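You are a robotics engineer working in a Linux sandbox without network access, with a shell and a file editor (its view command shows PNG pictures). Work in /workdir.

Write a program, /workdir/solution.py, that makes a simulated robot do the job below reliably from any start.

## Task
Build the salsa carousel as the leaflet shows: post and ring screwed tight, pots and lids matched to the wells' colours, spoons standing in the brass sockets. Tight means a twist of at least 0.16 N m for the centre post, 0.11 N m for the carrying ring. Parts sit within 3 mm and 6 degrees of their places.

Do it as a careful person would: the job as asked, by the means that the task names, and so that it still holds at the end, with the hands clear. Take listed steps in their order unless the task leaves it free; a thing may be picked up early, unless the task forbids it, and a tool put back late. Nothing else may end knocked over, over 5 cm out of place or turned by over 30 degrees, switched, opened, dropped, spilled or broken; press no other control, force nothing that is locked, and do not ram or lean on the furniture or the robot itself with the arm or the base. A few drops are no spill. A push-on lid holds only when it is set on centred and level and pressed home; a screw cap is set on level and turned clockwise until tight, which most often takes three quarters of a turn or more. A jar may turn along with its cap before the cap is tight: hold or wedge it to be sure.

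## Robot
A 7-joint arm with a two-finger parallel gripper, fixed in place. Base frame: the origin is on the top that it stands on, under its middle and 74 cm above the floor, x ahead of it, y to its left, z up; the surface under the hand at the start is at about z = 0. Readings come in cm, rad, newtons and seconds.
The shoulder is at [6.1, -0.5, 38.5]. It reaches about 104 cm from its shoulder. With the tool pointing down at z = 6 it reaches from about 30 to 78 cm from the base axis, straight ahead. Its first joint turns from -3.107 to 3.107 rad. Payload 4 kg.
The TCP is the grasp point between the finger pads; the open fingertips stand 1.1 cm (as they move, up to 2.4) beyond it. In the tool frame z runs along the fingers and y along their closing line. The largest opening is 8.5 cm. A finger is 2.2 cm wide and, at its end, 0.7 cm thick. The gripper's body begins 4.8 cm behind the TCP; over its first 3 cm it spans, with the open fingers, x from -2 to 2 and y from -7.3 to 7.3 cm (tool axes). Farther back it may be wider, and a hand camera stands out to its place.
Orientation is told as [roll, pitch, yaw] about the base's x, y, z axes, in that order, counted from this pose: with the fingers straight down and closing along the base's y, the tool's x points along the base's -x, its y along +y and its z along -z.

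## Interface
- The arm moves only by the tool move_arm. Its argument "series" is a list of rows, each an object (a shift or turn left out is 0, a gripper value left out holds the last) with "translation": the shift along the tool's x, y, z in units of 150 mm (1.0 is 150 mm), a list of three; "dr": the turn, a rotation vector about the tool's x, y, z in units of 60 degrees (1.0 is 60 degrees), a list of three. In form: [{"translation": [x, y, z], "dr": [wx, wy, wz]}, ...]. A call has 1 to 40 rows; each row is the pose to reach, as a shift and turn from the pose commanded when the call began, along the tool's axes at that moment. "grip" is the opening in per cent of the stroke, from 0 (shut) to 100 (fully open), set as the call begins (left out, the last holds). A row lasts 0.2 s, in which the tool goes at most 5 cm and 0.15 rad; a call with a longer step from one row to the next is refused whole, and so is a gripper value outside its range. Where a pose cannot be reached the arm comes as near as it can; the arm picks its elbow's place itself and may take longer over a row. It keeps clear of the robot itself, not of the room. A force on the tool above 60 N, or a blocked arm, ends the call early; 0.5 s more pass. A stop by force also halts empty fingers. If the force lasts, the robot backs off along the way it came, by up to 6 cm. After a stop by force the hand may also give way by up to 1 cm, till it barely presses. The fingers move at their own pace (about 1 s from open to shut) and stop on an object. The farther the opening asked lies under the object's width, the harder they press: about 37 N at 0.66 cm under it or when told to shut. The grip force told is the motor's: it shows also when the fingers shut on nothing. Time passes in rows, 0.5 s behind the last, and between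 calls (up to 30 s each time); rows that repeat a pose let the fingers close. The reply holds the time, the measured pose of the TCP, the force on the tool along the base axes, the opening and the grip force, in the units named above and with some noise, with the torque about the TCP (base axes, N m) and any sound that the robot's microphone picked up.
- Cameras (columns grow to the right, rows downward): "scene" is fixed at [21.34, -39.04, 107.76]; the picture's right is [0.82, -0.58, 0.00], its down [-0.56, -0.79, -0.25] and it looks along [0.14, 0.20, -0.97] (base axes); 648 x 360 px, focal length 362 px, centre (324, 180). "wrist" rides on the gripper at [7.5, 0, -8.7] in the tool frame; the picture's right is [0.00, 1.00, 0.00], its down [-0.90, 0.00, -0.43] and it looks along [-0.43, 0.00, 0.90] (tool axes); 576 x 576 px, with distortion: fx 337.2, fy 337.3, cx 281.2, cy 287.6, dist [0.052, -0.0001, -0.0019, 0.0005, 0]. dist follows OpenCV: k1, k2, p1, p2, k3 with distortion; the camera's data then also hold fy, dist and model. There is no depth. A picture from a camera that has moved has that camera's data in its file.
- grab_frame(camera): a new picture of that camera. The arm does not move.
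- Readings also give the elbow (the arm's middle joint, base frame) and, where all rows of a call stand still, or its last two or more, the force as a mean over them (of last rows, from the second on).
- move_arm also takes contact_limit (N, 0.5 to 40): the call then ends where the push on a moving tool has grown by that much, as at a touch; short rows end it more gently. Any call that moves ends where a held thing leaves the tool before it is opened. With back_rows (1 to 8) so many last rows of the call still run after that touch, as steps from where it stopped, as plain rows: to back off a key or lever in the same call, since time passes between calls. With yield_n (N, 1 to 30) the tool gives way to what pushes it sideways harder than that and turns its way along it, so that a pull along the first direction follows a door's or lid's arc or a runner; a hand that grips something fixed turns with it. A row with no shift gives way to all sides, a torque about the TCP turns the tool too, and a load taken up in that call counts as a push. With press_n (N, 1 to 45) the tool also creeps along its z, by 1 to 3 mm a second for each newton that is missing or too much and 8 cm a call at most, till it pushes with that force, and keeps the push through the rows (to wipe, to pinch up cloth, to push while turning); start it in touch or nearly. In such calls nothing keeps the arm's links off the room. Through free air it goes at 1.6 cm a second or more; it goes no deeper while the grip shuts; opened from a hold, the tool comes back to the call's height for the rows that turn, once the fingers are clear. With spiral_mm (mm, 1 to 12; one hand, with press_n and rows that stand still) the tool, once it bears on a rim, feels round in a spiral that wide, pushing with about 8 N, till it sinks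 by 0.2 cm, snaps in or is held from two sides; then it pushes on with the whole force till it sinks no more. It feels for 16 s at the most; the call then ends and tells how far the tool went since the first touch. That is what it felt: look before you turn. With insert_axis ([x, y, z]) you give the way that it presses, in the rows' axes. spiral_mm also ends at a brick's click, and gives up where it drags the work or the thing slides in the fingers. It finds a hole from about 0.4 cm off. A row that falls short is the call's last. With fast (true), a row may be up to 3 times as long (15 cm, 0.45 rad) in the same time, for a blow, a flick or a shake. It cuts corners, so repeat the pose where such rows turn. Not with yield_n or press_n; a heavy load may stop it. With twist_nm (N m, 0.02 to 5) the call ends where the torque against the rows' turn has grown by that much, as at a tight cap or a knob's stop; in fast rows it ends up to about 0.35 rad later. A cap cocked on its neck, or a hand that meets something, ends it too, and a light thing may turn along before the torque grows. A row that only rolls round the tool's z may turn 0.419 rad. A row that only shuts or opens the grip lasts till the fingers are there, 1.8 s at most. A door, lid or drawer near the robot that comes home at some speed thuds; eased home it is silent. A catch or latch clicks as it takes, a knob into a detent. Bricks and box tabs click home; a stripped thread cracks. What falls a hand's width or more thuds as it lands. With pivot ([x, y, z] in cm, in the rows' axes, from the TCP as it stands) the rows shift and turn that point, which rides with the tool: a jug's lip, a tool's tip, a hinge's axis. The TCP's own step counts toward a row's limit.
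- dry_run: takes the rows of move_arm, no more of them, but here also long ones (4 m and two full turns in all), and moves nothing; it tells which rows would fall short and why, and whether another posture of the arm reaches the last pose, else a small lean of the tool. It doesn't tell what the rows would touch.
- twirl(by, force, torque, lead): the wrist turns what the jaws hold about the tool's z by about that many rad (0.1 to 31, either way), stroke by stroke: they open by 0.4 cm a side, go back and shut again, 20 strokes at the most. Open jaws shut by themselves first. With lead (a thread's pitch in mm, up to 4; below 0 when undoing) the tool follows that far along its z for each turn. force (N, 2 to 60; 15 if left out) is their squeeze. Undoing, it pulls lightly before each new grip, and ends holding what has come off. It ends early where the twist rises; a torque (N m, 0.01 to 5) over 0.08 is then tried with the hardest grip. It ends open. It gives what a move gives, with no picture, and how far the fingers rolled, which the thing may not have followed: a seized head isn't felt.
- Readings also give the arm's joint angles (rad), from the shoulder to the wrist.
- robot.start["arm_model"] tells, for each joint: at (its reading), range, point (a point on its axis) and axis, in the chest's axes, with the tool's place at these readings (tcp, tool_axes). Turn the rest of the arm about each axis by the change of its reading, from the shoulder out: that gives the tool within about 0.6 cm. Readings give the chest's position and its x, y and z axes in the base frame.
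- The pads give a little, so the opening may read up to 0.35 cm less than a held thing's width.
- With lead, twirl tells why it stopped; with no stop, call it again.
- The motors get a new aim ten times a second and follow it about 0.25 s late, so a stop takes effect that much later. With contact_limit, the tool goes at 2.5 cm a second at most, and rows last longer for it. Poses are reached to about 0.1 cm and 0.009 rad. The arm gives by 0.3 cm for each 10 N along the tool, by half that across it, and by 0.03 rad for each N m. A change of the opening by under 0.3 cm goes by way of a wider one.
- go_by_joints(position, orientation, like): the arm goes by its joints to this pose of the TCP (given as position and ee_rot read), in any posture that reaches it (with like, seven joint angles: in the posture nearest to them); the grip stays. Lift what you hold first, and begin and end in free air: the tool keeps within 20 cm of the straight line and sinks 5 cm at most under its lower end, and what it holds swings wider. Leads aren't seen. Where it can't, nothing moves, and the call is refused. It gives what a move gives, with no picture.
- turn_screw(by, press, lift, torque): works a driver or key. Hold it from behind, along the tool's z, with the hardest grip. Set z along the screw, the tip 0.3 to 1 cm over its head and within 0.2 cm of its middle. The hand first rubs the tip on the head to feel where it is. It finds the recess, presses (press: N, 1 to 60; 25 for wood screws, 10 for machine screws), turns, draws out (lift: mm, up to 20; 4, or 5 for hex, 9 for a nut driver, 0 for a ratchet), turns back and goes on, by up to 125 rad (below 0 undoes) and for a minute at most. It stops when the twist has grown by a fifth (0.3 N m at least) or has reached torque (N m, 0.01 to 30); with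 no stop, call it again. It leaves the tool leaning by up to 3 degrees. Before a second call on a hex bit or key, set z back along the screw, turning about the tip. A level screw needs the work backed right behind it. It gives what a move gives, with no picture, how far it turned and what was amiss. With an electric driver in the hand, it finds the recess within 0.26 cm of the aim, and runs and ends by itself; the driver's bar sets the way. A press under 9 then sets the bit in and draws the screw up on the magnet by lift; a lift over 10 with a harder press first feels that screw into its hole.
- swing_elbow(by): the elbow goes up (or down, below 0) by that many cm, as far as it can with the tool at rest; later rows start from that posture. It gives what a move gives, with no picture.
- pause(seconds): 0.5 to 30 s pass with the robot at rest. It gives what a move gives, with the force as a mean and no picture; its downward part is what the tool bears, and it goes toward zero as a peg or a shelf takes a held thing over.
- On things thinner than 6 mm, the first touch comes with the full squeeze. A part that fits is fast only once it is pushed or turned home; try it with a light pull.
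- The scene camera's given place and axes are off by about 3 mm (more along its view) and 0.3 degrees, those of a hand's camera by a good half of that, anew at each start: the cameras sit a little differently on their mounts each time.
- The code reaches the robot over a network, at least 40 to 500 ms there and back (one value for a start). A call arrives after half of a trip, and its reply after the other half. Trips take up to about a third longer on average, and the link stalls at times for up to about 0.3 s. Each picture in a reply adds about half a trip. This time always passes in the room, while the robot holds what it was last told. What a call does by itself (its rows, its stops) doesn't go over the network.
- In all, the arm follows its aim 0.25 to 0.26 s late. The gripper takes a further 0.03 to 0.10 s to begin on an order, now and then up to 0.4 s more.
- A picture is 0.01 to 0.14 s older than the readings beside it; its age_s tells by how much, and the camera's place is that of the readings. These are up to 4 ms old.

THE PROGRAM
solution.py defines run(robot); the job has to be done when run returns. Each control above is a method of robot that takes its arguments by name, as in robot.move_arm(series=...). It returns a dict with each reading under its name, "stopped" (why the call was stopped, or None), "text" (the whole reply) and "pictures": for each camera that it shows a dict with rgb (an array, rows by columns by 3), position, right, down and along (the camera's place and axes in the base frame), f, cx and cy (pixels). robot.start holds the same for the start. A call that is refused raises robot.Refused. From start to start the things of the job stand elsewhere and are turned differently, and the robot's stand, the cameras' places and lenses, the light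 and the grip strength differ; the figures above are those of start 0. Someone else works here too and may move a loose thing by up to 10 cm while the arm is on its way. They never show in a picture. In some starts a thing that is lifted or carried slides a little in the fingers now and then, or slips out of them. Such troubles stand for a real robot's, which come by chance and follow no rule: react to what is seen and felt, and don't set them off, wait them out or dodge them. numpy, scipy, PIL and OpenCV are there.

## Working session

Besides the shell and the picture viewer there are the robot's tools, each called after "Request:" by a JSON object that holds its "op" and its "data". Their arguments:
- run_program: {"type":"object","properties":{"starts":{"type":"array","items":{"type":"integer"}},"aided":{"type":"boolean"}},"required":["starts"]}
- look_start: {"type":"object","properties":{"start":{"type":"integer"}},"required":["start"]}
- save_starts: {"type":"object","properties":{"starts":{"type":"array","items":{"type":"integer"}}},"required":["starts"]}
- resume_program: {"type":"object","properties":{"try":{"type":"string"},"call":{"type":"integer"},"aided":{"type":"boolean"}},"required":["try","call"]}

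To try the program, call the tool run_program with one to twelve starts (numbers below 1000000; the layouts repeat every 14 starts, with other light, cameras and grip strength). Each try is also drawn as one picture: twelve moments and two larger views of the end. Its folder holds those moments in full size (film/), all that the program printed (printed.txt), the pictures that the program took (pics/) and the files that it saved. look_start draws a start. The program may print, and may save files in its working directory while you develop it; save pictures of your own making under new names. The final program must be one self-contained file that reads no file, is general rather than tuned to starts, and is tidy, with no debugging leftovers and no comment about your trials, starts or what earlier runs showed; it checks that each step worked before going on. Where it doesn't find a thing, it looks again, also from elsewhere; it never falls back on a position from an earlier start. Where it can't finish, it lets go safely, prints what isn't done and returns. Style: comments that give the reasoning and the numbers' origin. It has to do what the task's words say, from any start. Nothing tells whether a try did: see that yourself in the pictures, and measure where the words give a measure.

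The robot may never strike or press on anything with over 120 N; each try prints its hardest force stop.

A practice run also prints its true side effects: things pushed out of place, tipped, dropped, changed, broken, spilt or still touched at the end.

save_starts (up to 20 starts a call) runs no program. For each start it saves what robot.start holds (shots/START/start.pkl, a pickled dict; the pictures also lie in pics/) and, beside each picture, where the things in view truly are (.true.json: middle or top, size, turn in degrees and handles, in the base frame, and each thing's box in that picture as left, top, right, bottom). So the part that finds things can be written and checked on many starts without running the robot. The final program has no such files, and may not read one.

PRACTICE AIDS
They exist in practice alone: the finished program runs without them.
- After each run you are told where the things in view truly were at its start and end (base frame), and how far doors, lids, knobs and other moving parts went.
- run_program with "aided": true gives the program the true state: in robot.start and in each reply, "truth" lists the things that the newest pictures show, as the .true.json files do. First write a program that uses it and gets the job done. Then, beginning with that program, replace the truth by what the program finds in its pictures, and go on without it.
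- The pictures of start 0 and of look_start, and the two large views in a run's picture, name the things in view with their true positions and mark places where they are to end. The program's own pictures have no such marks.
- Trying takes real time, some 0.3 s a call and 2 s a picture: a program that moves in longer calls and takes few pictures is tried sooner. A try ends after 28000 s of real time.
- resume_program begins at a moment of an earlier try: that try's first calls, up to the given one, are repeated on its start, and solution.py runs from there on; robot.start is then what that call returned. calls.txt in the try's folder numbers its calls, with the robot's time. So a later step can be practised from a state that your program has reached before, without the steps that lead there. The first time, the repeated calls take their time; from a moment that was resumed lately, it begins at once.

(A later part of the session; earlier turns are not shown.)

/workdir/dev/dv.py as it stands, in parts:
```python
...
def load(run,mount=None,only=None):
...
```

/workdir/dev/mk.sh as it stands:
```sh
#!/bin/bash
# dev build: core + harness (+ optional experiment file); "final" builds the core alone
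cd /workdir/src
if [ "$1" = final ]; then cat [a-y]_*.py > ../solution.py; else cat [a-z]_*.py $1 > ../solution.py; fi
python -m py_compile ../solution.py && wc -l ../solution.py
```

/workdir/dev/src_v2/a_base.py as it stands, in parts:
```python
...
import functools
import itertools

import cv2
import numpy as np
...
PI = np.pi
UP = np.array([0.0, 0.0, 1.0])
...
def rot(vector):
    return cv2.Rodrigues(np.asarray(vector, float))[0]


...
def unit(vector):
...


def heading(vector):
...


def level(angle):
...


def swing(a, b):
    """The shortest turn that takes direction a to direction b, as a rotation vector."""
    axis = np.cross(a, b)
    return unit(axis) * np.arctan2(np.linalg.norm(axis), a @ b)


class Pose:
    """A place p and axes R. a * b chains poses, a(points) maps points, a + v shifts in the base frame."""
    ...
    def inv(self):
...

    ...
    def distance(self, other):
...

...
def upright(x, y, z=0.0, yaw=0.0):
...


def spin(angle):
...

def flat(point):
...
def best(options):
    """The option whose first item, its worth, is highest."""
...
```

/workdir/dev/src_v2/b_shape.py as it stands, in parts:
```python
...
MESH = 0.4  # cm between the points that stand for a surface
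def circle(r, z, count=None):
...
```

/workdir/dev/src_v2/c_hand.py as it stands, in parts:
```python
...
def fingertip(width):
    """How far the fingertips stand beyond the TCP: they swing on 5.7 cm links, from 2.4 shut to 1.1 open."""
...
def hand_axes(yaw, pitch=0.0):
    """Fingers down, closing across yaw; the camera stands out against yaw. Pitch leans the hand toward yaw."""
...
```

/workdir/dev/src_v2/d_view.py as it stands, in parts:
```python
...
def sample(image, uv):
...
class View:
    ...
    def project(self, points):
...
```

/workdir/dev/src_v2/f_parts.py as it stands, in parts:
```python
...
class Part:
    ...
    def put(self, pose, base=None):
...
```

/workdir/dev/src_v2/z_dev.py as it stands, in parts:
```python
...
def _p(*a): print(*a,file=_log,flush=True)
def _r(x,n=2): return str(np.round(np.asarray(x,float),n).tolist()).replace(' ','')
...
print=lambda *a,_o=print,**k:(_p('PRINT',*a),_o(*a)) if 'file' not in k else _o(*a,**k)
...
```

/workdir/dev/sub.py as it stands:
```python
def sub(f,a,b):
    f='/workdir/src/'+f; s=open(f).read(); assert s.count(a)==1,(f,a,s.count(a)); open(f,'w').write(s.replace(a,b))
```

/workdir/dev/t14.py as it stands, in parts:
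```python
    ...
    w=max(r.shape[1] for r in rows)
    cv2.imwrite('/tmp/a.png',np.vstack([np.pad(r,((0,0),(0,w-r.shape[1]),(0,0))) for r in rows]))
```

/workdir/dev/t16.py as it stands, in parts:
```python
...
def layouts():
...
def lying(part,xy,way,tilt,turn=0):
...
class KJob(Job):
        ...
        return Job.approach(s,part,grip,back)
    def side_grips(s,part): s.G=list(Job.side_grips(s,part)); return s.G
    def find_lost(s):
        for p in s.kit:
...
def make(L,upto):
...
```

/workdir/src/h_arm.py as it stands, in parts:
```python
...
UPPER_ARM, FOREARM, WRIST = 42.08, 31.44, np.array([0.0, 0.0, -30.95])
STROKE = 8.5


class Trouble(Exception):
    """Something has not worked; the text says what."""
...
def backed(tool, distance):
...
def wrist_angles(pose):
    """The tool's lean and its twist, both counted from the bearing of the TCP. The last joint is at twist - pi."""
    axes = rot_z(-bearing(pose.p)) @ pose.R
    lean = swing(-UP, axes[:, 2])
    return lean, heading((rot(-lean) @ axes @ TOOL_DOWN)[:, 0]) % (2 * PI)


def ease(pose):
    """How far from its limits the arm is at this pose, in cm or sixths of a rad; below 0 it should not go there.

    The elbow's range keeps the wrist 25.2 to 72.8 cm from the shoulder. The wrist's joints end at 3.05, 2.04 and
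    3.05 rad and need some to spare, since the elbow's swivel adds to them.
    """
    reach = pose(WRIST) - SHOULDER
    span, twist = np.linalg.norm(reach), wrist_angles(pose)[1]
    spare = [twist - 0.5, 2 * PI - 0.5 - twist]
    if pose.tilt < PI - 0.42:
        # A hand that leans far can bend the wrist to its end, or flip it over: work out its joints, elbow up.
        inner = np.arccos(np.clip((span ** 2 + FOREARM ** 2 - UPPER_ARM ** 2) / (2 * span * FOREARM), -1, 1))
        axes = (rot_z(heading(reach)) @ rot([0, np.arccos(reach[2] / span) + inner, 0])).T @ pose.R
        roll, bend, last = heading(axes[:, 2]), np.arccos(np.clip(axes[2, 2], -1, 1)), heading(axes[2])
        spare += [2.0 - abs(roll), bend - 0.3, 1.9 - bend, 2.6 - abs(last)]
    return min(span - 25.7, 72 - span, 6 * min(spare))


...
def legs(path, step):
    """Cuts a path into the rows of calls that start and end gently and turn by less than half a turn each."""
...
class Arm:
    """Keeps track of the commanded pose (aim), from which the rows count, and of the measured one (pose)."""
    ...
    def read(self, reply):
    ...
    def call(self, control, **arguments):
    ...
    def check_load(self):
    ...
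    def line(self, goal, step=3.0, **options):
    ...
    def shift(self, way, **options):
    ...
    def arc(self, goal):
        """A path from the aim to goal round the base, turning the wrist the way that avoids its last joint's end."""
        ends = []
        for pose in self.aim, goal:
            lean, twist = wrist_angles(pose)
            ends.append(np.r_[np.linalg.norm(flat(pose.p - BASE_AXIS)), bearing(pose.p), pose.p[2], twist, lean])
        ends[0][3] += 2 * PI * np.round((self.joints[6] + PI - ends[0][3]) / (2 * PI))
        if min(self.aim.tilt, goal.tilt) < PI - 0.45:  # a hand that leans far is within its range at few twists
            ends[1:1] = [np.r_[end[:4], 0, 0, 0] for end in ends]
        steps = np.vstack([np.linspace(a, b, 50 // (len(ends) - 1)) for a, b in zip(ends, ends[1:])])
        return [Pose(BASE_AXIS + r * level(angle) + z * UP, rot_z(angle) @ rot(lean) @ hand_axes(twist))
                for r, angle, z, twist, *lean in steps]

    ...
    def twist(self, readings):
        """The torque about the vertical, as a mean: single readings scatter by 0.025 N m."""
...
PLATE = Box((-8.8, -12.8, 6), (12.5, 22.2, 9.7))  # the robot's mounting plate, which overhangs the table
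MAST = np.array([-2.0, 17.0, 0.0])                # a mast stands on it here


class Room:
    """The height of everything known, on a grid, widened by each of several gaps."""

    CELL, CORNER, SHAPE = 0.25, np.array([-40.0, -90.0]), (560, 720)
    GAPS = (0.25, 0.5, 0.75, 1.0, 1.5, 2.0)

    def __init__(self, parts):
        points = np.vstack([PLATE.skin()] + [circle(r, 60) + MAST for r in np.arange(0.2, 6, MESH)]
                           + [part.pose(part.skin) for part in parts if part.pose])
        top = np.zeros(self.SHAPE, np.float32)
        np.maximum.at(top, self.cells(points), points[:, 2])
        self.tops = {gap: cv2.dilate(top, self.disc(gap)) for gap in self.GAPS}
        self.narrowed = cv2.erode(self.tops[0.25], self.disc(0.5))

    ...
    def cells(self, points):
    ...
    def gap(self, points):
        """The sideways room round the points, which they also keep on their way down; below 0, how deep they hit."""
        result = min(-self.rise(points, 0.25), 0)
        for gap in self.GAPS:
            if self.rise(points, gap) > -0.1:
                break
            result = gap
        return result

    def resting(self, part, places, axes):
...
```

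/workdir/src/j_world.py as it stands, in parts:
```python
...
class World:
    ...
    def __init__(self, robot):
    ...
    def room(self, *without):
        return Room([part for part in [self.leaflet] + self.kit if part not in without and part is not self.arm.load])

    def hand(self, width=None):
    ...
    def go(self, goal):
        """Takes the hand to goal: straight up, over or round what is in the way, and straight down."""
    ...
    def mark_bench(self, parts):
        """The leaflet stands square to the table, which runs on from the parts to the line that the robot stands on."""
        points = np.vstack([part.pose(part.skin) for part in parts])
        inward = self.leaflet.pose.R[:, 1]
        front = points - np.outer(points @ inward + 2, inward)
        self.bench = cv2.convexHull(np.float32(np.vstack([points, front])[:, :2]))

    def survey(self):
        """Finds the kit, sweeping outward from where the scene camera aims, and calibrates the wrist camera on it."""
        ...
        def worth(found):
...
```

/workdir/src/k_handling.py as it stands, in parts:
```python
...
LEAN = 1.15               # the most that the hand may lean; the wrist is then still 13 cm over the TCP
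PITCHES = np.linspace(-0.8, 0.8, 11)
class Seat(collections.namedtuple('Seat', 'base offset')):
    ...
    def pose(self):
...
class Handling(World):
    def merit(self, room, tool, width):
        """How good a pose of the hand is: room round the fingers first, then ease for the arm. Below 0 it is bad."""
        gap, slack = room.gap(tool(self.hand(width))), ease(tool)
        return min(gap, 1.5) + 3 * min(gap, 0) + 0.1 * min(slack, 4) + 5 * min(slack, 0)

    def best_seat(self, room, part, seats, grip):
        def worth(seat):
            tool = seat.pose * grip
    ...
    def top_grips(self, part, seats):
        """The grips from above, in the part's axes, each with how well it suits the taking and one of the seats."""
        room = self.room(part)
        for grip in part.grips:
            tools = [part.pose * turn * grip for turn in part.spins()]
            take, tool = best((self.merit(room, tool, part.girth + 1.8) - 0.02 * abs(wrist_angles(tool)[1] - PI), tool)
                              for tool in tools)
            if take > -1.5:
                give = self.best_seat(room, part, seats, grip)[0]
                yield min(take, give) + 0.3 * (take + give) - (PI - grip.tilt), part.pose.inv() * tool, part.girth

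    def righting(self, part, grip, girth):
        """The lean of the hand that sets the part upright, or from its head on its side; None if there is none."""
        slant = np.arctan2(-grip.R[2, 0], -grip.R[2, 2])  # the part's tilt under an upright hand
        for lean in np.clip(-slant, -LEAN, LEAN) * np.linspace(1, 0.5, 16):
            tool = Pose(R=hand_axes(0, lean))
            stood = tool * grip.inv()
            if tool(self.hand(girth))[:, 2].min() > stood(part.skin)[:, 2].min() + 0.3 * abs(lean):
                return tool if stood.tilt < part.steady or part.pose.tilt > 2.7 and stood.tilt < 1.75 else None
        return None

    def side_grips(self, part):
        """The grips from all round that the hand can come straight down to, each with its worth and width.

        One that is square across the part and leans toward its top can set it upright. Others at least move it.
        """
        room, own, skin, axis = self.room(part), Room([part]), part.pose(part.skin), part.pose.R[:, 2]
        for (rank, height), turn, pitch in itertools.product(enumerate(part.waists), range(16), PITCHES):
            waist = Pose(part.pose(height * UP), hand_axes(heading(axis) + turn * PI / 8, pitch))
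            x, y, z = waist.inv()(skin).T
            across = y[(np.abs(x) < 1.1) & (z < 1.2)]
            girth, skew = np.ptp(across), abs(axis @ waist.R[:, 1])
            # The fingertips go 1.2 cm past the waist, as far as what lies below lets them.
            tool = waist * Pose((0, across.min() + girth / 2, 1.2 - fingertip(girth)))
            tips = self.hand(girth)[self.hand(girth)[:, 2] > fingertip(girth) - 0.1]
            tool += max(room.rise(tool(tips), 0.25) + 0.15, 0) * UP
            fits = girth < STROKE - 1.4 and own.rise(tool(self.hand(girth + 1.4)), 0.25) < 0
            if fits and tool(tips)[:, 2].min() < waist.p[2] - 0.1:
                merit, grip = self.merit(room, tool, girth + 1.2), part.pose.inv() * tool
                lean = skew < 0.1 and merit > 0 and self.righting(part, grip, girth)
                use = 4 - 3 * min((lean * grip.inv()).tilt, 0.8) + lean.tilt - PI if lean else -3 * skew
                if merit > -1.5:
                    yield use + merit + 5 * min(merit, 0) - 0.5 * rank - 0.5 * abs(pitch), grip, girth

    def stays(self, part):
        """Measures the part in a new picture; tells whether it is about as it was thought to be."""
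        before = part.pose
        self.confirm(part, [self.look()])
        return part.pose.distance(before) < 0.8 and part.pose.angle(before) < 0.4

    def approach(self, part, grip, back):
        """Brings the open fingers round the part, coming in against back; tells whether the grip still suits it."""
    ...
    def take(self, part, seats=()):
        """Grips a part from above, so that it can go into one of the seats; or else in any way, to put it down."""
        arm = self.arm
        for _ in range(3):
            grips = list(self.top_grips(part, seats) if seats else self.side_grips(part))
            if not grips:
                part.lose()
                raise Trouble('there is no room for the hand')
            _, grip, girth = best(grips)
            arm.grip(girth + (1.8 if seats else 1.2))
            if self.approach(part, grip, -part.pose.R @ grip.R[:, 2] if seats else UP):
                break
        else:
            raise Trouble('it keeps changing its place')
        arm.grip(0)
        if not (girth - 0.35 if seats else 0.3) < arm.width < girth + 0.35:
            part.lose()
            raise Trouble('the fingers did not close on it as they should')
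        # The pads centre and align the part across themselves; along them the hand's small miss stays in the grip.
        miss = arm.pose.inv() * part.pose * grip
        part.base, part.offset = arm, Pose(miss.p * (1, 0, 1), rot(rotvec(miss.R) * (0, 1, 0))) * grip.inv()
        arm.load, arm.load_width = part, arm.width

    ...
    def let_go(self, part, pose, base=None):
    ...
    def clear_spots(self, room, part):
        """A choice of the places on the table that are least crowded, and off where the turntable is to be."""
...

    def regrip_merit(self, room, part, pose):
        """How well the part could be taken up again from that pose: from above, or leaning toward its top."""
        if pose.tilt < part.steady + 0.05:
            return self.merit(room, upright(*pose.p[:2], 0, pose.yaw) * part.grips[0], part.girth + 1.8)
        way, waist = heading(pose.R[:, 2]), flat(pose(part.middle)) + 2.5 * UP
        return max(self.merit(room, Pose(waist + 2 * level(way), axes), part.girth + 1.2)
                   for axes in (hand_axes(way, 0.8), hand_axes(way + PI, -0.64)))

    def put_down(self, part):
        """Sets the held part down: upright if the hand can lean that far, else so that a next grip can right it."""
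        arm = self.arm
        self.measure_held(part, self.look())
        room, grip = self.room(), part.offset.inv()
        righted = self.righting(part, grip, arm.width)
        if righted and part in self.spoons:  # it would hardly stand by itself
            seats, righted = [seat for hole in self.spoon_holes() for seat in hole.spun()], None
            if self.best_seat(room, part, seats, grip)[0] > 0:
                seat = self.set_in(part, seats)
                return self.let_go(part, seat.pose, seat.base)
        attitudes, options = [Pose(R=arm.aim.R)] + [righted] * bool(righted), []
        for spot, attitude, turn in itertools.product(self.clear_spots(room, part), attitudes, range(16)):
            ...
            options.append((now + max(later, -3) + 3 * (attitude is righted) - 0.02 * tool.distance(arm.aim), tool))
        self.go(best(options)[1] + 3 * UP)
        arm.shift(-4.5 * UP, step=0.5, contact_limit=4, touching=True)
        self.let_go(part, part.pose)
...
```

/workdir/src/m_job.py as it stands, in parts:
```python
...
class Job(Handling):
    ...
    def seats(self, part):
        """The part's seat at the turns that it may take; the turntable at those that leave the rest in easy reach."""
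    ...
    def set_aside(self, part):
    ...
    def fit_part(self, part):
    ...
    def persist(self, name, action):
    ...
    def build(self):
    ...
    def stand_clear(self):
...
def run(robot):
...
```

```bash
cd /workdir/dev; python - <<'E'
from sub import sub
f='/workdir/src/k_handling.py'; s=open(f).read()
a=s.index('    def righting'); b=s.index('    def stays')
s=s[:a]+'''    def righting(self, part, grip, girth):
        """The lean of the hand that sets the part upright, or from its head on its side; None if there is none."""
        slant = np.arctan2(-grip.R[2, 0], -grip.R[2, 2])  # the part's tilt under an upright hand
        for lean in np.clip(-slant, -LEAN, LEAN) * np.linspace(1, 0.5, 16):
            tool = Pose(R=hand_axes(0, lean))
            stood = tool * grip.inv()
            if tool(self.hand(girth))[:, 2].min() > stood(part.skin)[:, 2].min() + 0.3 * abs(lean):
                return tool if stood.tilt < part.steady or part.pose.tilt > 2.7 and stood.tilt < 1.75 else None
        return None

    def side_grips(self, part, pose, room):
        """The grips from all round that the hand can come straight down to, each with its use and its width.

        One that is square across the part and leans toward its top can right it. Others, of no use, only move it.
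        """
        own, skin, axis = Room([], pose(part.skin)), pose(part.skin), pose.R[:, 2]
        for (rank, height), turn, pitch in itertools.product(enumerate(part.waists), range(16), PITCHES):
            waist = Pose(pose(height * UP), hand_axes(heading(axis) + turn * PI / 8, pitch))
            x, y, z = waist.inv()(skin).T
            across = y[(np.abs(x) < 1.1) & (z < 1.2)]
            girth, skew = np.ptp(across), abs(axis @ waist.R[:, 1])
            # The fingertips go 1.2 cm past the waist, as far as what lies below lets them.
            tool = waist * Pose((0, across.min() + girth / 2, 1.2 - fingertip(girth)))
            tips = self.hand(girth)[self.hand(girth)[:, 2] > fingertip(girth) - 0.1]
            tool += max(room.rise(tool(tips), 0.25) + 0.15, 0) * UP
            fits = girth < STROKE - 1.4 and own.rise(tool(self.hand(girth + 1.4)), 0.25) < 0
            if fits and tool(tips)[:, 2].min() < waist.p[2] - 0.1:
                grip = pose.inv() * tool
                lean = skew < 0.1 and self.righting(part, grip, girth)
                use = 6 - 3 * min((lean * grip.inv()).tilt, 0.8) + lean.tilt - PI if lean else -3 * skew
                yield use - 0.5 * rank - 0.5 * abs(pitch), grip, girth

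    def judged(self, room, pose, grips):
        """Those of the side grips that the hand has room for, each with its worth."""
        for use, grip, girth in grips:
            merit = self.merit(room, pose * grip, girth + 1.2)
            if merit > -1.5:
                yield use + merit + 10 * min(merit - 0.4, 0), grip, girth

'''+s[b:]
a=s.index('    def regrip_merit'); b=s.index('    def put_down')
s=s[:a]+'''    def stances(self, room, part, attitude):
        """Where the hand can set the part down at this attitude, each with a worth that takes in the next grip."""
        rest = attitude * part.offset
        drop = -flat(rest(part.middle)) - rest(part.skin)[:, 2].min() * UP
        grips = [(0, part.grips[0], part.girth + 0.6)]
        if rest.tilt > part.steady + 0.05:
            grips = sorted(self.side_grips(part, rest + drop, Room([], np.zeros((0, 3)))), key=lambda grip: -grip[0])[:6]
        for spot, turn in itertools.product(self.clear_spots(room, part), range(16)):
            tool = upright(*spot, turn * PI / 8) * (attitude + drop)
            now = min(self.merit(room, pose, self.arm.width + 1.0) for pose in (tool + 0.5 * UP, backed(tool, 6)))
            later = [worth for worth, _, _ in self.judged(room, tool * part.offset, grips if now > 0 else ())]
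            yield 3 * now + max(later, default=-20) - max(grips[0][0], 0) - 0.03 * tool.distance(self.arm.aim), tool

'''+s[b:]
a=s.index('        attitudes, options = '); b=s.index('        self.go(best(options)[1] + 3 * UP)')
s=s[:a]+'''        options = list(self.stances(room, part, Pose(R=arm.aim.R)))
        options += [(worth + 8, tool) for worth, tool in (self.stances(room, part, righted) if righted else ())]
'''+s[b:]
open(f,'w').write(s)
sub('k_handling.py','''            grips = list(self.top_grips(part, seats) if seats else self.side_grips(part))
''','''            room = self.room(part)
            grips = list(self.top_grips(part, seats) if seats
                         else self.judged(room, part.pose, self.side_grips(part, part.pose, room)))
''')
sub('k_handling.py','''        gap, slack = room.gap(tool(self.hand(width))), ease(tool)
''','''        gap, slack = room.gap(tool(self.hand(width))), ease(tool)
        if tool.tilt < PI - FAR_LEAN:  # it arrives upright, and takes up its lean on the spot
            lean = swing(-UP, tool.R[:, 2])
            slack = min(slack, *(ease(Pose(tool.p + 9 * UP, rot(-k / 4 * lean) @ tool.R)) + 0.5 for k in range(5)))
''')
sub('h_arm.py','STROKE = 8.5\n','STROKE = 8.5\nFAR_LEAN = 0.42  # up to this lean of the hand, the wrist\'s middle joint stays well within its range\n')
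sub('h_arm.py','if pose.tilt < PI - 0.42:','if pose.tilt < PI - FAR_LEAN:')
sub('h_arm.py','if min(self.aim.tilt, goal.tilt) < PI - 0.45:  # a hand that leans far is within its range at few twists','if min(self.aim.tilt, goal.tilt) < PI - FAR_LEAN - 0.03:  # then it is within its range at few twists')
sub('h_arm.py','''    def __init__(self, parts):
        points = np.vstack([PLATE.skin()] + [circle(r, 60) + MAST for r in np.arange(0.2, 6, MESH)]
                           + [part.pose(part.skin) for part in parts if part.pose])
        top''','''    def __init__(self, points):
        top''')
sub('h_arm.py','''MAST = np.array([-2.0, 17.0, 0.0])                # a mast stands on it here
''','''MAST = np.vstack([circle(r, 60) + (-2, 17, 0) for r in np.arange(0.2, 6, MESH)])  # the top of a mast that stands on it
''')
sub('h_arm.py','''    """The height of everything known, on a grid, widened by each of several gaps."""''','''    """The height of the things with these points, on a grid, widened by each of several gaps."""''')
sub('h_arm.py','''        result = min(-self.rise(points, 0.25), 0)
        for gap in self.GAPS:
            if self.rise(points, gap) > -0.1:
                break
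            result = gap
        return result
''','''        cells = self.cells(points)
        for gap in reversed(self.GAPS):
            rise = np.max(self.tops[gap][cells] - points[:, 2])
            if rise < -0.1:
                return gap
        return min(-rise, 0)
''')
sub('j_world.py','''        return Room([part for part in [self.leaflet] + self.kit if part not in without and part is not self.arm.load])
''','''        parts = [part for part in [self.leaflet] + self.kit if part.pose and part not in (*without, self.arm.load)]
        return Room(np.vstack([PLATE.skin(), MAST] + [part.pose(part.skin) for part in parts]))
''')
sub('k_handling.py','Room([], pose(part.skin))','Room(pose(part.skin))')
sub('k_handling.py','Room([], np.zeros((0, 3)))','Room(np.zeros((1, 3)))')
E
python - <<'E'
s=open('/workdir/dev/t16.py').read()
s=s.replace("    def side_grips(s,part): s.G=list(Job.side_grips(s,part)); return s.G\n","    def judged(s,*a): s.G=list(Job.judged(s,*a)); return s.G\n")
open('/workdir/dev/t16.py','w').write(s)
E
export OMP_NUM_THREADS=1;(python t16.py 1 'centre post' 'carrying ring' > /tmp/o1.txt 2>&1 & python t16.py 1 'spoon 1' 'yellow lid' 'red pot' > /tmp/o2.txt 2>&1; wait); cat /tmp/o1.txt /tmp/o2.txt
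```

```text
Still running in the background as job /tmp/bash_jobs.1000/55541d30b4a5 (pid 3288).
```

```bash
cat /tmp/o1.txt /tmp/o2.txt; cd /workdir/dev; cat > /tmp/t4.py <<'E'
import sys; sys.path.insert(0,'/workdir/dev')
from t16 import *
import cProfile,pstats
job=make(layouts()['018_start22'],'carrying ring'); part=job.ring; part.put(lying(part,np.array((33,39)),-1.2,1.78))
cProfile.run('job.set_aside(part)','/tmp/prof'); pstats.Stats('/tmp/prof').sort_stats('cumtime').print_stats(22); print(len(job.hand(3)))
E
OMP_NUM_THREADS=1 python /tmp/t4.py | cut -c1-130 | tail -30
```

```text
   Ordered by: cumulative time
   List reduced from 240 to 22 due to restriction <22>

   ncalls  tottime  percall  cumtime  percall filename:lineno(function)
        1    0.000    0.000   18.994   18.994 {built-in method builtins.exec}
        1    0.000    0.000   18.994   18.994 <string>:1(<module>)
        1    0.001    0.001   18.994   18.994 src:1755(set_aside)
        1    0.001    0.001   16.795   16.795 src:1594(put_down)
      961    0.061    0.000   16.238    0.017 src:1581(stances)
     5793    0.103    0.000   16.114    0.003 src:1364(merit)
      961    0.006    0.000   15.498    0.016 /workdir/dev/t16.py:38(judged)
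     2339    0.023    0.000   15.492    0.007 src:1426(judged)
    21854    0.711    0.000   11.762    0.001 src:877(ease)
    18810    0.394    0.000    9.621    0.001 src:1369(<genexpr>)
    21870    0.800    0.000    8.179    0.000 src:870(wrist_angles)
    81357    0.216    0.000    5.380    0.000 src:18(rot)
    81357    4.985    0.000    4.985    0.000 {Rodrigues}
    25005    0.407    0.000    4.697    0.000 src:46(swing)
    33279    0.043    0.000    2.458    0.000 src:26(rot_z)
        1    0.000    0.000    2.196    2.196 src:1457(take)
     5793    0.739    0.000    1.670    0.000 src:1059(gap)
83711/70182    0.070    0.000    1.566    0.000 {built-in method builtins.min}
     2880    0.010    0.000    1.502    0.001 src:1590(<genexpr>)
      678    0.094    0.000    1.300    0.002 src:1404(side_grips)


1651
```

```bash
kill -- -$(cat /tmp/bash_jobs.1000/55541d30b4a5/pid); cd /workdir/dev; python - <<'E'
from sub import sub
sub('a_base.py','''    return cv2.Rodrigues(np.asarray(vector, float))[0]
''','''    x, y, z = vector
    angle = max(math.sqrt(x * x + y * y + z * z), 1e-12)
    skew = np.array([[0, -z, y], [z, 0, -x], [-y, x, 0]]) / angle
    return np.eye(3) + math.sin(angle) * skew + (1 - math.cos(angle)) * skew @ skew
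''')
sub('a_base.py','import itertools\n','import itertools\nimport math\n')
sub('a_base.py','''def swing(a, b):
    """The shortest turn that takes direction a to direction b, as a rotation vector."""
    axis = np.cross(a, b)
    return unit(axis) * np.arctan2(np.linalg.norm(axis), a @ b)
''','''def swing(way):
    """The shortest turn from straight down to that direction, as a rotation vector."""
    x, y, z = way
    return np.array([y, -x, 0]) * math.atan2(math.hypot(x, y), -z) / max(math.hypot(x, y), 1e-12)
''')
sub('h_arm.py','swing(-UP, axes[:, 2])','swing(axes[:, 2])')
sub('k_handling.py','swing(-UP, tool.R[:, 2])','swing(tool.R[:, 2])')
E
grep -n "swing(" ../src/*.py; python -c "
from dv import *
w=unit(np.array([0.3,-0.5,-0.7])); print(rot(swing(w))@-UP,w,np.abs(rot([.3,.2,-1])-cv2.Rodrigues(np.array([.3,.2,-1.]))[0]).max())"
OMP_NUM_THREADS=1 python /tmp/t4.py | cut -c1-130 | tail -26 | head -14; cat /tmp/o1.txt /tmp/o2.txt
```

```text
../src/a_base.py:50:def swing(way):
../src/h_arm.py:31:    lean = swing(axes[:, 2])
../src/k_handling.py:31:            lean = swing(tool.R[:, 2])
[ 0.32929278 -0.5488213  -0.76834982] [ 0.32929278 -0.5488213  -0.76834982] 1.1102230246251565e-16
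   ncalls  tottime  percall  cumtime  percall filename:lineno(function)
        1    0.000    0.000    5.367    5.367 {built-in method builtins.exec}
        1    0.000    0.000    5.367    5.367 <string>:1(<module>)
        1    0.001    0.001    5.367    5.367 src:1759(set_aside)
        1    0.001    0.001    4.422    4.422 src:1598(put_down)
      961    0.019    0.000    4.201    0.004 src:1585(stances)
      961    0.005    0.000    4.046    0.004 /workdir/dev/t16.py:38(judged)
     2298    0.014    0.000    4.042    0.002 src:1430(judged)
     5793    0.053    0.000    4.020    0.001 src:1368(merit)
    21854    0.258    0.000    2.429    0.000 src:881(ease)
    18810    0.120    0.000    2.069    0.000 src:1373(<genexpr>)
    81357    0.839    0.000    1.354    0.000 src:19(rot)
    21870    0.183    0.000    1.219    0.000 src:874(wrist_angles)
        1    0.000    0.000    0.943    0.943 src:1461(take)
```

```bash
cd /workdir/dev; export OMP_NUM_THREADS=1;(python -u t16.py 2 'centre post' 'carrying ring' > /tmp/o1.txt 2>&1 & python -u t16.py 1 'spoon 1' 'yellow lid' 'red pot' 'spoon 3' > /tmp/o2.txt 2>&1; wait); cat /tmp/o1.txt /tmp/o2.txt
```

```text
centre post {'it does not stay uprig': 2, 'ok2': 8, 'ok1': 11, 'there is no room for t': 3} 224s
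    14 [46.0, 4.0] -23 it does not stay uprig ['90/m1.1', '90/m1.9', '90/m1.9', '90/m1.9', '90/m1.9'] 3.5
    14 [43.0, 5.0] 152 it does not stay uprig ['90/m0.7', '90/m1.8', '90/m1.8', '90/m1.8', '90/m1.8'] 1.5
    19 [27.0, 37.0] 4 there is no room for t [] 9
    20 [20.0, 28.0] 70 there is no room for t [] 9
    25 [26.0, 37.0] 14 there is no room for t [] 9
carrying ring {'ok2': 21, 'ok1': 3} 211s
spoon 1 {'ok2': 6, 'ok1': 6} 48s
yellow lid {'ok2': 6, 'ok1': 6} 114s
red pot {'ok1': 11, 'ok2': 1} 83s
spoon 3 {'ok2': 5, 'ok1': 6, 'there is no room for t': 1} 41s
    20 [56.0, 43.0] -180 there is no room for t [] 9
```

```bash
cd /workdir/dev; cat > /tmp/t5.py <<'E'
import sys; sys.path.insert(0,'/workdir/dev')
from t16 import *
st0=Job.stances
def st(self,room,part,att):
    o=sorted(st0(self,room,part,att),key=lambda x:-x[0]); print('  lean %.2f'%(PI-att.tilt),'tilt %.2f'%(att*part.offset).tilt,[(round(w,1),t.p.round().tolist(),round(self.merit(room,t+0.5*UP,self.arm.width+1),1)) for w,t in o[:3]]); return o
Job.stances=st
job=make(layouts()['018_start14'],'centre post'); part=job.post; part.put(lying(part,np.array((46,4)),-0.4,PI/2))
for k in range(2): job.set_aside(part); print(job.log)
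E
OMP_NUM_THREADS=1 python /tmp/t5.py
```

```text
  lean 0.32 tilt 1.57 [(np.float64(7.3), [48.0, 7.0, 3.0], 1.9), (np.float64(7.3), [48.0, 8.0, 3.0], 1.9), (np.float64(7.2), [46.0, 8.0, 3.0], 1.9)]
  lean 1.15 tilt 0.10 [(np.float64(-30.7), [48.0, 8.0, 7.0], np.float64(-3.5)), (np.float64(-33.0), [46.0, 8.0, 7.0], np.float64(-4.3)), (np.float64(-33.4), [48.0, 7.0, 7.0], np.float64(-4.4))]
['90/m1.4']
  lean 0.48 tilt 1.57 [(np.float64(7.3), [48.0, 7.0, 3.0], np.float64(1.9)), (np.float64(7.3), [48.0, 8.0, 3.0], np.float64(1.9)), (np.float64(7.1), [46.0, 8.0, 3.0], np.float64(1.8))]
  lean 1.09 tilt 0.00 [(np.float64(-29.6), [48.0, 8.0, 7.0], np.float64(-3.2)), (np.float64(-30.1), [48.0, 7.0, 7.0], np.float64(-3.3)), (np.float64(-33.1), [47.0, 7.0, 7.0], np.float64(-4.3))]
['90/m1.4', '90/m1.9']
```

```bash
cd /workdir/dev; cat > /tmp/t6.py <<'E'
import sys; sys.path.insert(0,'/workdir/dev')
from t16 import *
ims=[]
for r,L in layouts().items():
    V=list(load(r,only=lambda n:'survey' in n).values())[:4]
    lf=Pose(*L['poses']['leaflet']); R=lf.R
    xs,ys=np.meshgrid(np.arange(-25,100,0.4),np.arange(60,-30,-0.4)); P=np.stack([xs,ys,0*xs],-1)@R.T
    im=np.zeros(P.shape,np.float32)
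    for v in V:
        uv=v.project(P); m=(sample(v.free,uv)>0.99)&(im.sum(2)==0); im[m]=sample(v.soft,uv)[m]
    im=np.ascontiguousarray(np.uint8(im.clip(0,255))[...,::-1])
    for y in (0,-10): cv2.line(im,(0,int((60-y)/0.4)),(400,int((60-y)/0.4)),(255,0,0))
    cv2.circle(im,(62,150),3,(0,0,255),-1); cv2.putText(im,r[9:],(4,14),0,0.5,(0,255,255),1); ims.append(im)
cv2.imwrite('/tmp/a.png',np.vstack([np.hstack(ims[k:k+4]) for k in (0,4,8)]))
E
OMP_NUM_THREADS=1 python /tmp/t6.py
```

```text
(no output)
```

View /tmp/a.png

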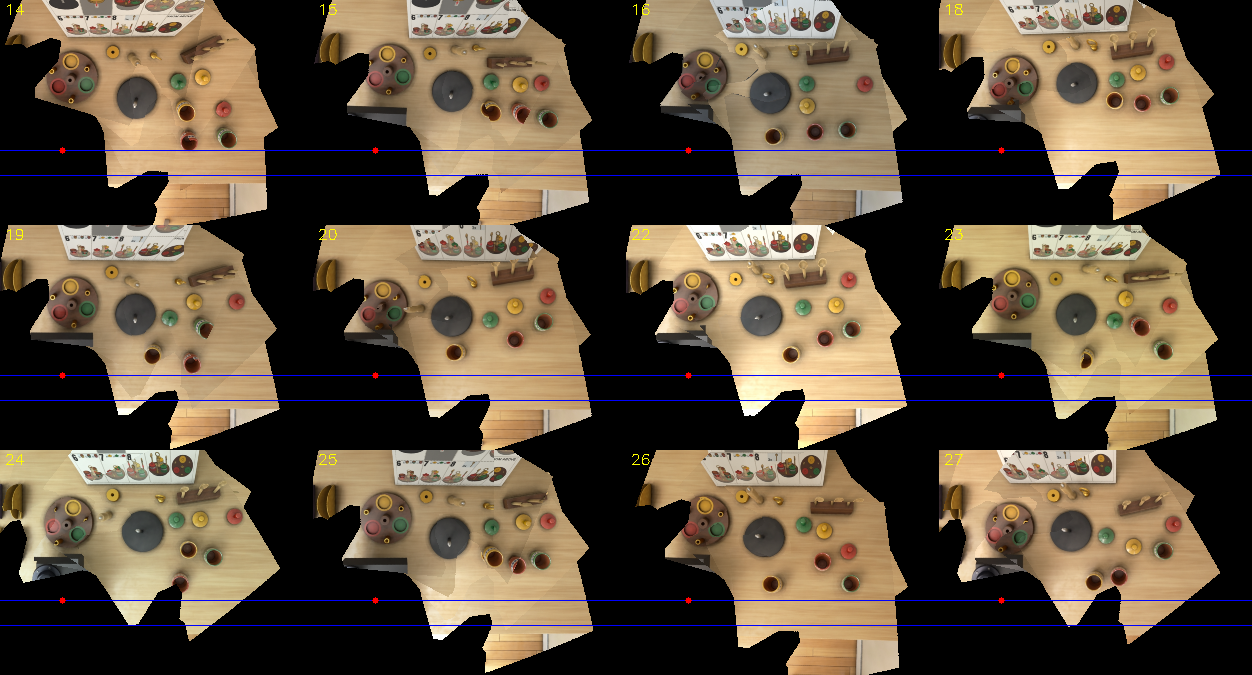

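```bash
cd /workdir/dev; python - <<'E'
from sub import sub
sub('j_world.py','''        """The leaflet stands square to the table, which runs on from the parts to the line that the robot stands on."""''','''        """The leaflet stands square to the table, which runs on from the parts to past the robot's 7 cm foot."""''')
sub('j_world.py','points @ inward + 2, inward','points @ inward + 7, inward')
E
OMP_NUM_THREADS=1 python /tmp/t5.py; grep -v '^  c ' ../runs/019_start41/log.txt | sed -n 17,60p | cut -c1-200
```

```text
  lean 0.32 tilt 1.57 [(np.float64(7.3), [47.0, 8.0, 3.0], 1.9), (np.float64(7.2), [45.0, 9.0, 3.0], 1.9), (np.float64(7.1), [42.0, 13.0, 3.0], np.float64(1.9))]
  lean 1.15 tilt 0.10 [(np.float64(5.1), [38.0, -44.0, 7.0], np.float64(1.6)), (np.float64(5.1), [43.0, -48.0, 7.0], np.float64(1.6)), (np.float64(5.1), [39.0, -42.0, 7.0], np.float64(1.5))]
['90/m1.4']
  lean 0.00 tilt 0.00 [(np.float64(7.6), [39.0, -43.0, 7.0], 1.9), (np.float64(7.6), [39.0, -43.0, 7.0], 1.9), (np.float64(7.6), [39.0, -43.0, 7.0], 1.9)]
  lean 0.00 tilt 0.00 [(np.float64(7.6), [39.0, -43.0, 7.0], 1.9), (np.float64(7.6), [39.0, -43.0, 7.0], 1.9), (np.float64(7.6), [39.0, -43.0, 7.0], 1.9)]
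['90/m1.4', '0/m1.9']
  calibrate   0.92/87 1.00/62 0.85/112 (168 fits)     [-0.058,-0.1397,-0.1435,-0.0021,-0.0007,0.0009]
TAKE bearing ring
  confirm bearing ring  0.82/89  [21.05,41.87,0.0] err [0.05,-0.03,0.0] tilt 0.0/0  
  confirm bearing ring  0.84/91  [21.01,41.9,0.0] err [0.01,0.0,0.0] tilt 0.0/0  
LIFT bearing ring
SET_IN bearing ring
  measure_held bearing ring False 0.92/66  [28.05,27.97,10.86] err [0.04,-0.03,0.06] tilt 0.3/0 hand [0.0,0.06,2.28][0.0,0.0,-1.0] 
  !! confirm Trouble('the foot is not where it was') 0.15/173
PRINT bearing ring: the foot is not where it was
RECOVER 
PUT_DOWN bearing ring
  measure_held bearing ring False 0.92/66  [28.03,27.96,10.86] err [0.03,-0.04,0.06] tilt 0.3/0 hand [0.0,0.06,2.28][0.001,0.0,-1.0] 
LET_GO bearing ring
Traceback (most recent call last):
  File "solution.py", line 1850, in run
    try: globals().get('_experiment',_run)(_Robot(robot))
         ~~~~~~~~~~~~~~~~~~~~~~~~~~~~~~~~~^^^^^^^^^^^^^^^
  File "solution.py", line 1896, in _experiment
    job.persist(part.name,lambda:job.fit_part(part))
    ~~~~~~~~~~~^^^^^^^^^^^^^^^^^^^^^^^^^^^^^^^^^^^^^
  File "solution.py", line 1746, in persist
    self.recover()
    ~~~~~~~~~~~~^^
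  File "solution.py", line 1829, in g
    try: r=f(self,*a,**k)
           ~^^^^^^^^^^^^^
  File "solution.py", line 1738, in recover
    self.find_lost()
    ~~~~~~~~~~~~~~^^
  File "solution.py", line 1687, in find_lost
    seats = self.spoon_holes() if part in self.spoons else [self.seat[part]] * (part in self.seat)
                                                            ~~~~~~~~~^^^^^^
KeyError: <<run_path>.Part object at 0x7fd63184e210>

PRINT calls 40 pics 11 real 185 cpu 27
```

```bash
cd /workdir/dev; cat > exp5.py <<'E'

_FEET={0:(36.0,-5.9),1:(29.5,24.9),2:(31.6,23.9),4:(30.2,26.6),5:(29.0,24.6),6:(30.5,23.6),8:(29.4,23.8),9:(29.5,24.7),10:(32.1,27.4),11:(29.2,25.2),12:(29.7,26.2),13:(27.9,27.9)}
_PLAN={0:'A',1:'A',2:'B',4:'A',5:'A',6:'B',8:'A',9:'B',10:'C',11:'C',12:'C',13:'C'}
_SEED=2
def _truth_of(part):
    key='salsa pot' if part.name.endswith('pot') else 'pot lid' if part.name.endswith('lid') else 'salsa spoon' if part.name[-1].isdigit() else part.name
    return [(t['centre'],t['tilt']) for t in _S['truth'] or [] if t['name']==key]
def _arm_drops(job,pending,rng):
    rows0=Arm.rows; follow0=Arm.follow
    def follow(self,path):
        part=self.load
        if not(part and part.name in pending and _S['tag'].startswith('set_in') and len(path)>5): return follow0(self,path)
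        tilt=pending.pop(part.name)
        poses=[p for leg in legs([self.aim]+path,3.5) for p in leg]; far=rng.uniform(0,8)
        k=int(np.clip(sum(np.linalg.norm(flat(p.p-poses[0].p))<far for p in poses),1,len(poses)-1))
        for a in range(0,k,20): rows0(self,poses[a:min(a+20,k)])
        more=poses[k:k+2]
        if tilt:
            room=job.room(); O=[]
            for w in rng.uniform(0,2*PI,30):
                T=Pose(self.aim.p,rot(tilt*level(w))@self.aim.R)
                O.append((min(ease(T),1)+min(room.gap(T(job.hand(self.width+1.2))),1)+min(room.gap(T(part.offset(part.skin))),0.5),T))
            w,T=best(O)
            if w>1: back=self.aim; self.line(T); more=[self.aim]
        _p('DROP',part.name,'at',_r(part.pose.p),'row',k,'of',len(poses),'tilt %.2f'%part.pose.tilt); self.load=None
        rows0(self,more,grip=float(min(100,100*(self.width+1.2)/STROKE)))
        self.call('pause',seconds=0.6); self.shift(4*UP); self.line(Pose(self.aim.p,poses[k].R)); self.grip(0); self.load=part; self.check_load()
        _p('DROP FAILED'); raise Trouble('emulated')
    Arm.follow=follow
    loc=Job.locate
    def locate(self,part,g):
        try: return loc(self,part,g)
        finally: _p('  TRUTH',part.name,_truth_of(part))
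    Job.locate=locate
def _loosen(job,part):
    job.take(part,job.seats(part)); out=[]
    for k in range(12):
        job.turn(part,0.03); out.append(job.arm.twist(4))
    _p('LOOSEN',part.name,_r(out)); print('loosen',part.name,_r(out))
    job.let_go(part,job.seat[part].pose*spin(part.pose.yaw-job.seat[part].pose.yaw),job.foot)
    job.persist(part.name,lambda:job.fit_part(part))
def _experiment(robot):
    c=[t for t in robot.start['truth'] if t['name']=='carousel foot'][0]['centre']
    lay=min(_FEET,key=lambda k:np.hypot(_FEET[k][0]-c[0],_FEET[k][1]-c[1])); plan=_PLAN[lay]
    job=Job(robot); rng=np.random.default_rng(100*_SEED+lay); print('plan',plan)
    drops={'A':{job.post:0.3,job.ring:0.6},'B':{job.pots[lay%3]:0.9,job.pots[(lay+1)%3]:0.9,job.lids[lay%3]:1.0},'C':{job.spoons[lay%3]:0,job.spoons[(lay+1)%3]:0}}[plan]
    _arm_drops(job,{p.name:t for p,t in drops.items()},rng)
    try:
        if plan=='A':
            job.survey()
            for part in list(job.seat)[:4]: job.persist(part.name,lambda:job.fit_part(part))
            _loosen(job,job.ring)
        else: job.build()
        print('done',[p.name for p in job.undone] if plan!='A' else '')
    except Trouble as t: print(t)
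    job.stand_clear()
E
./mk.sh /workdir/dev/exp5.py; cp -r ../src src_v3
```

```text
1985 ../solution.py
```

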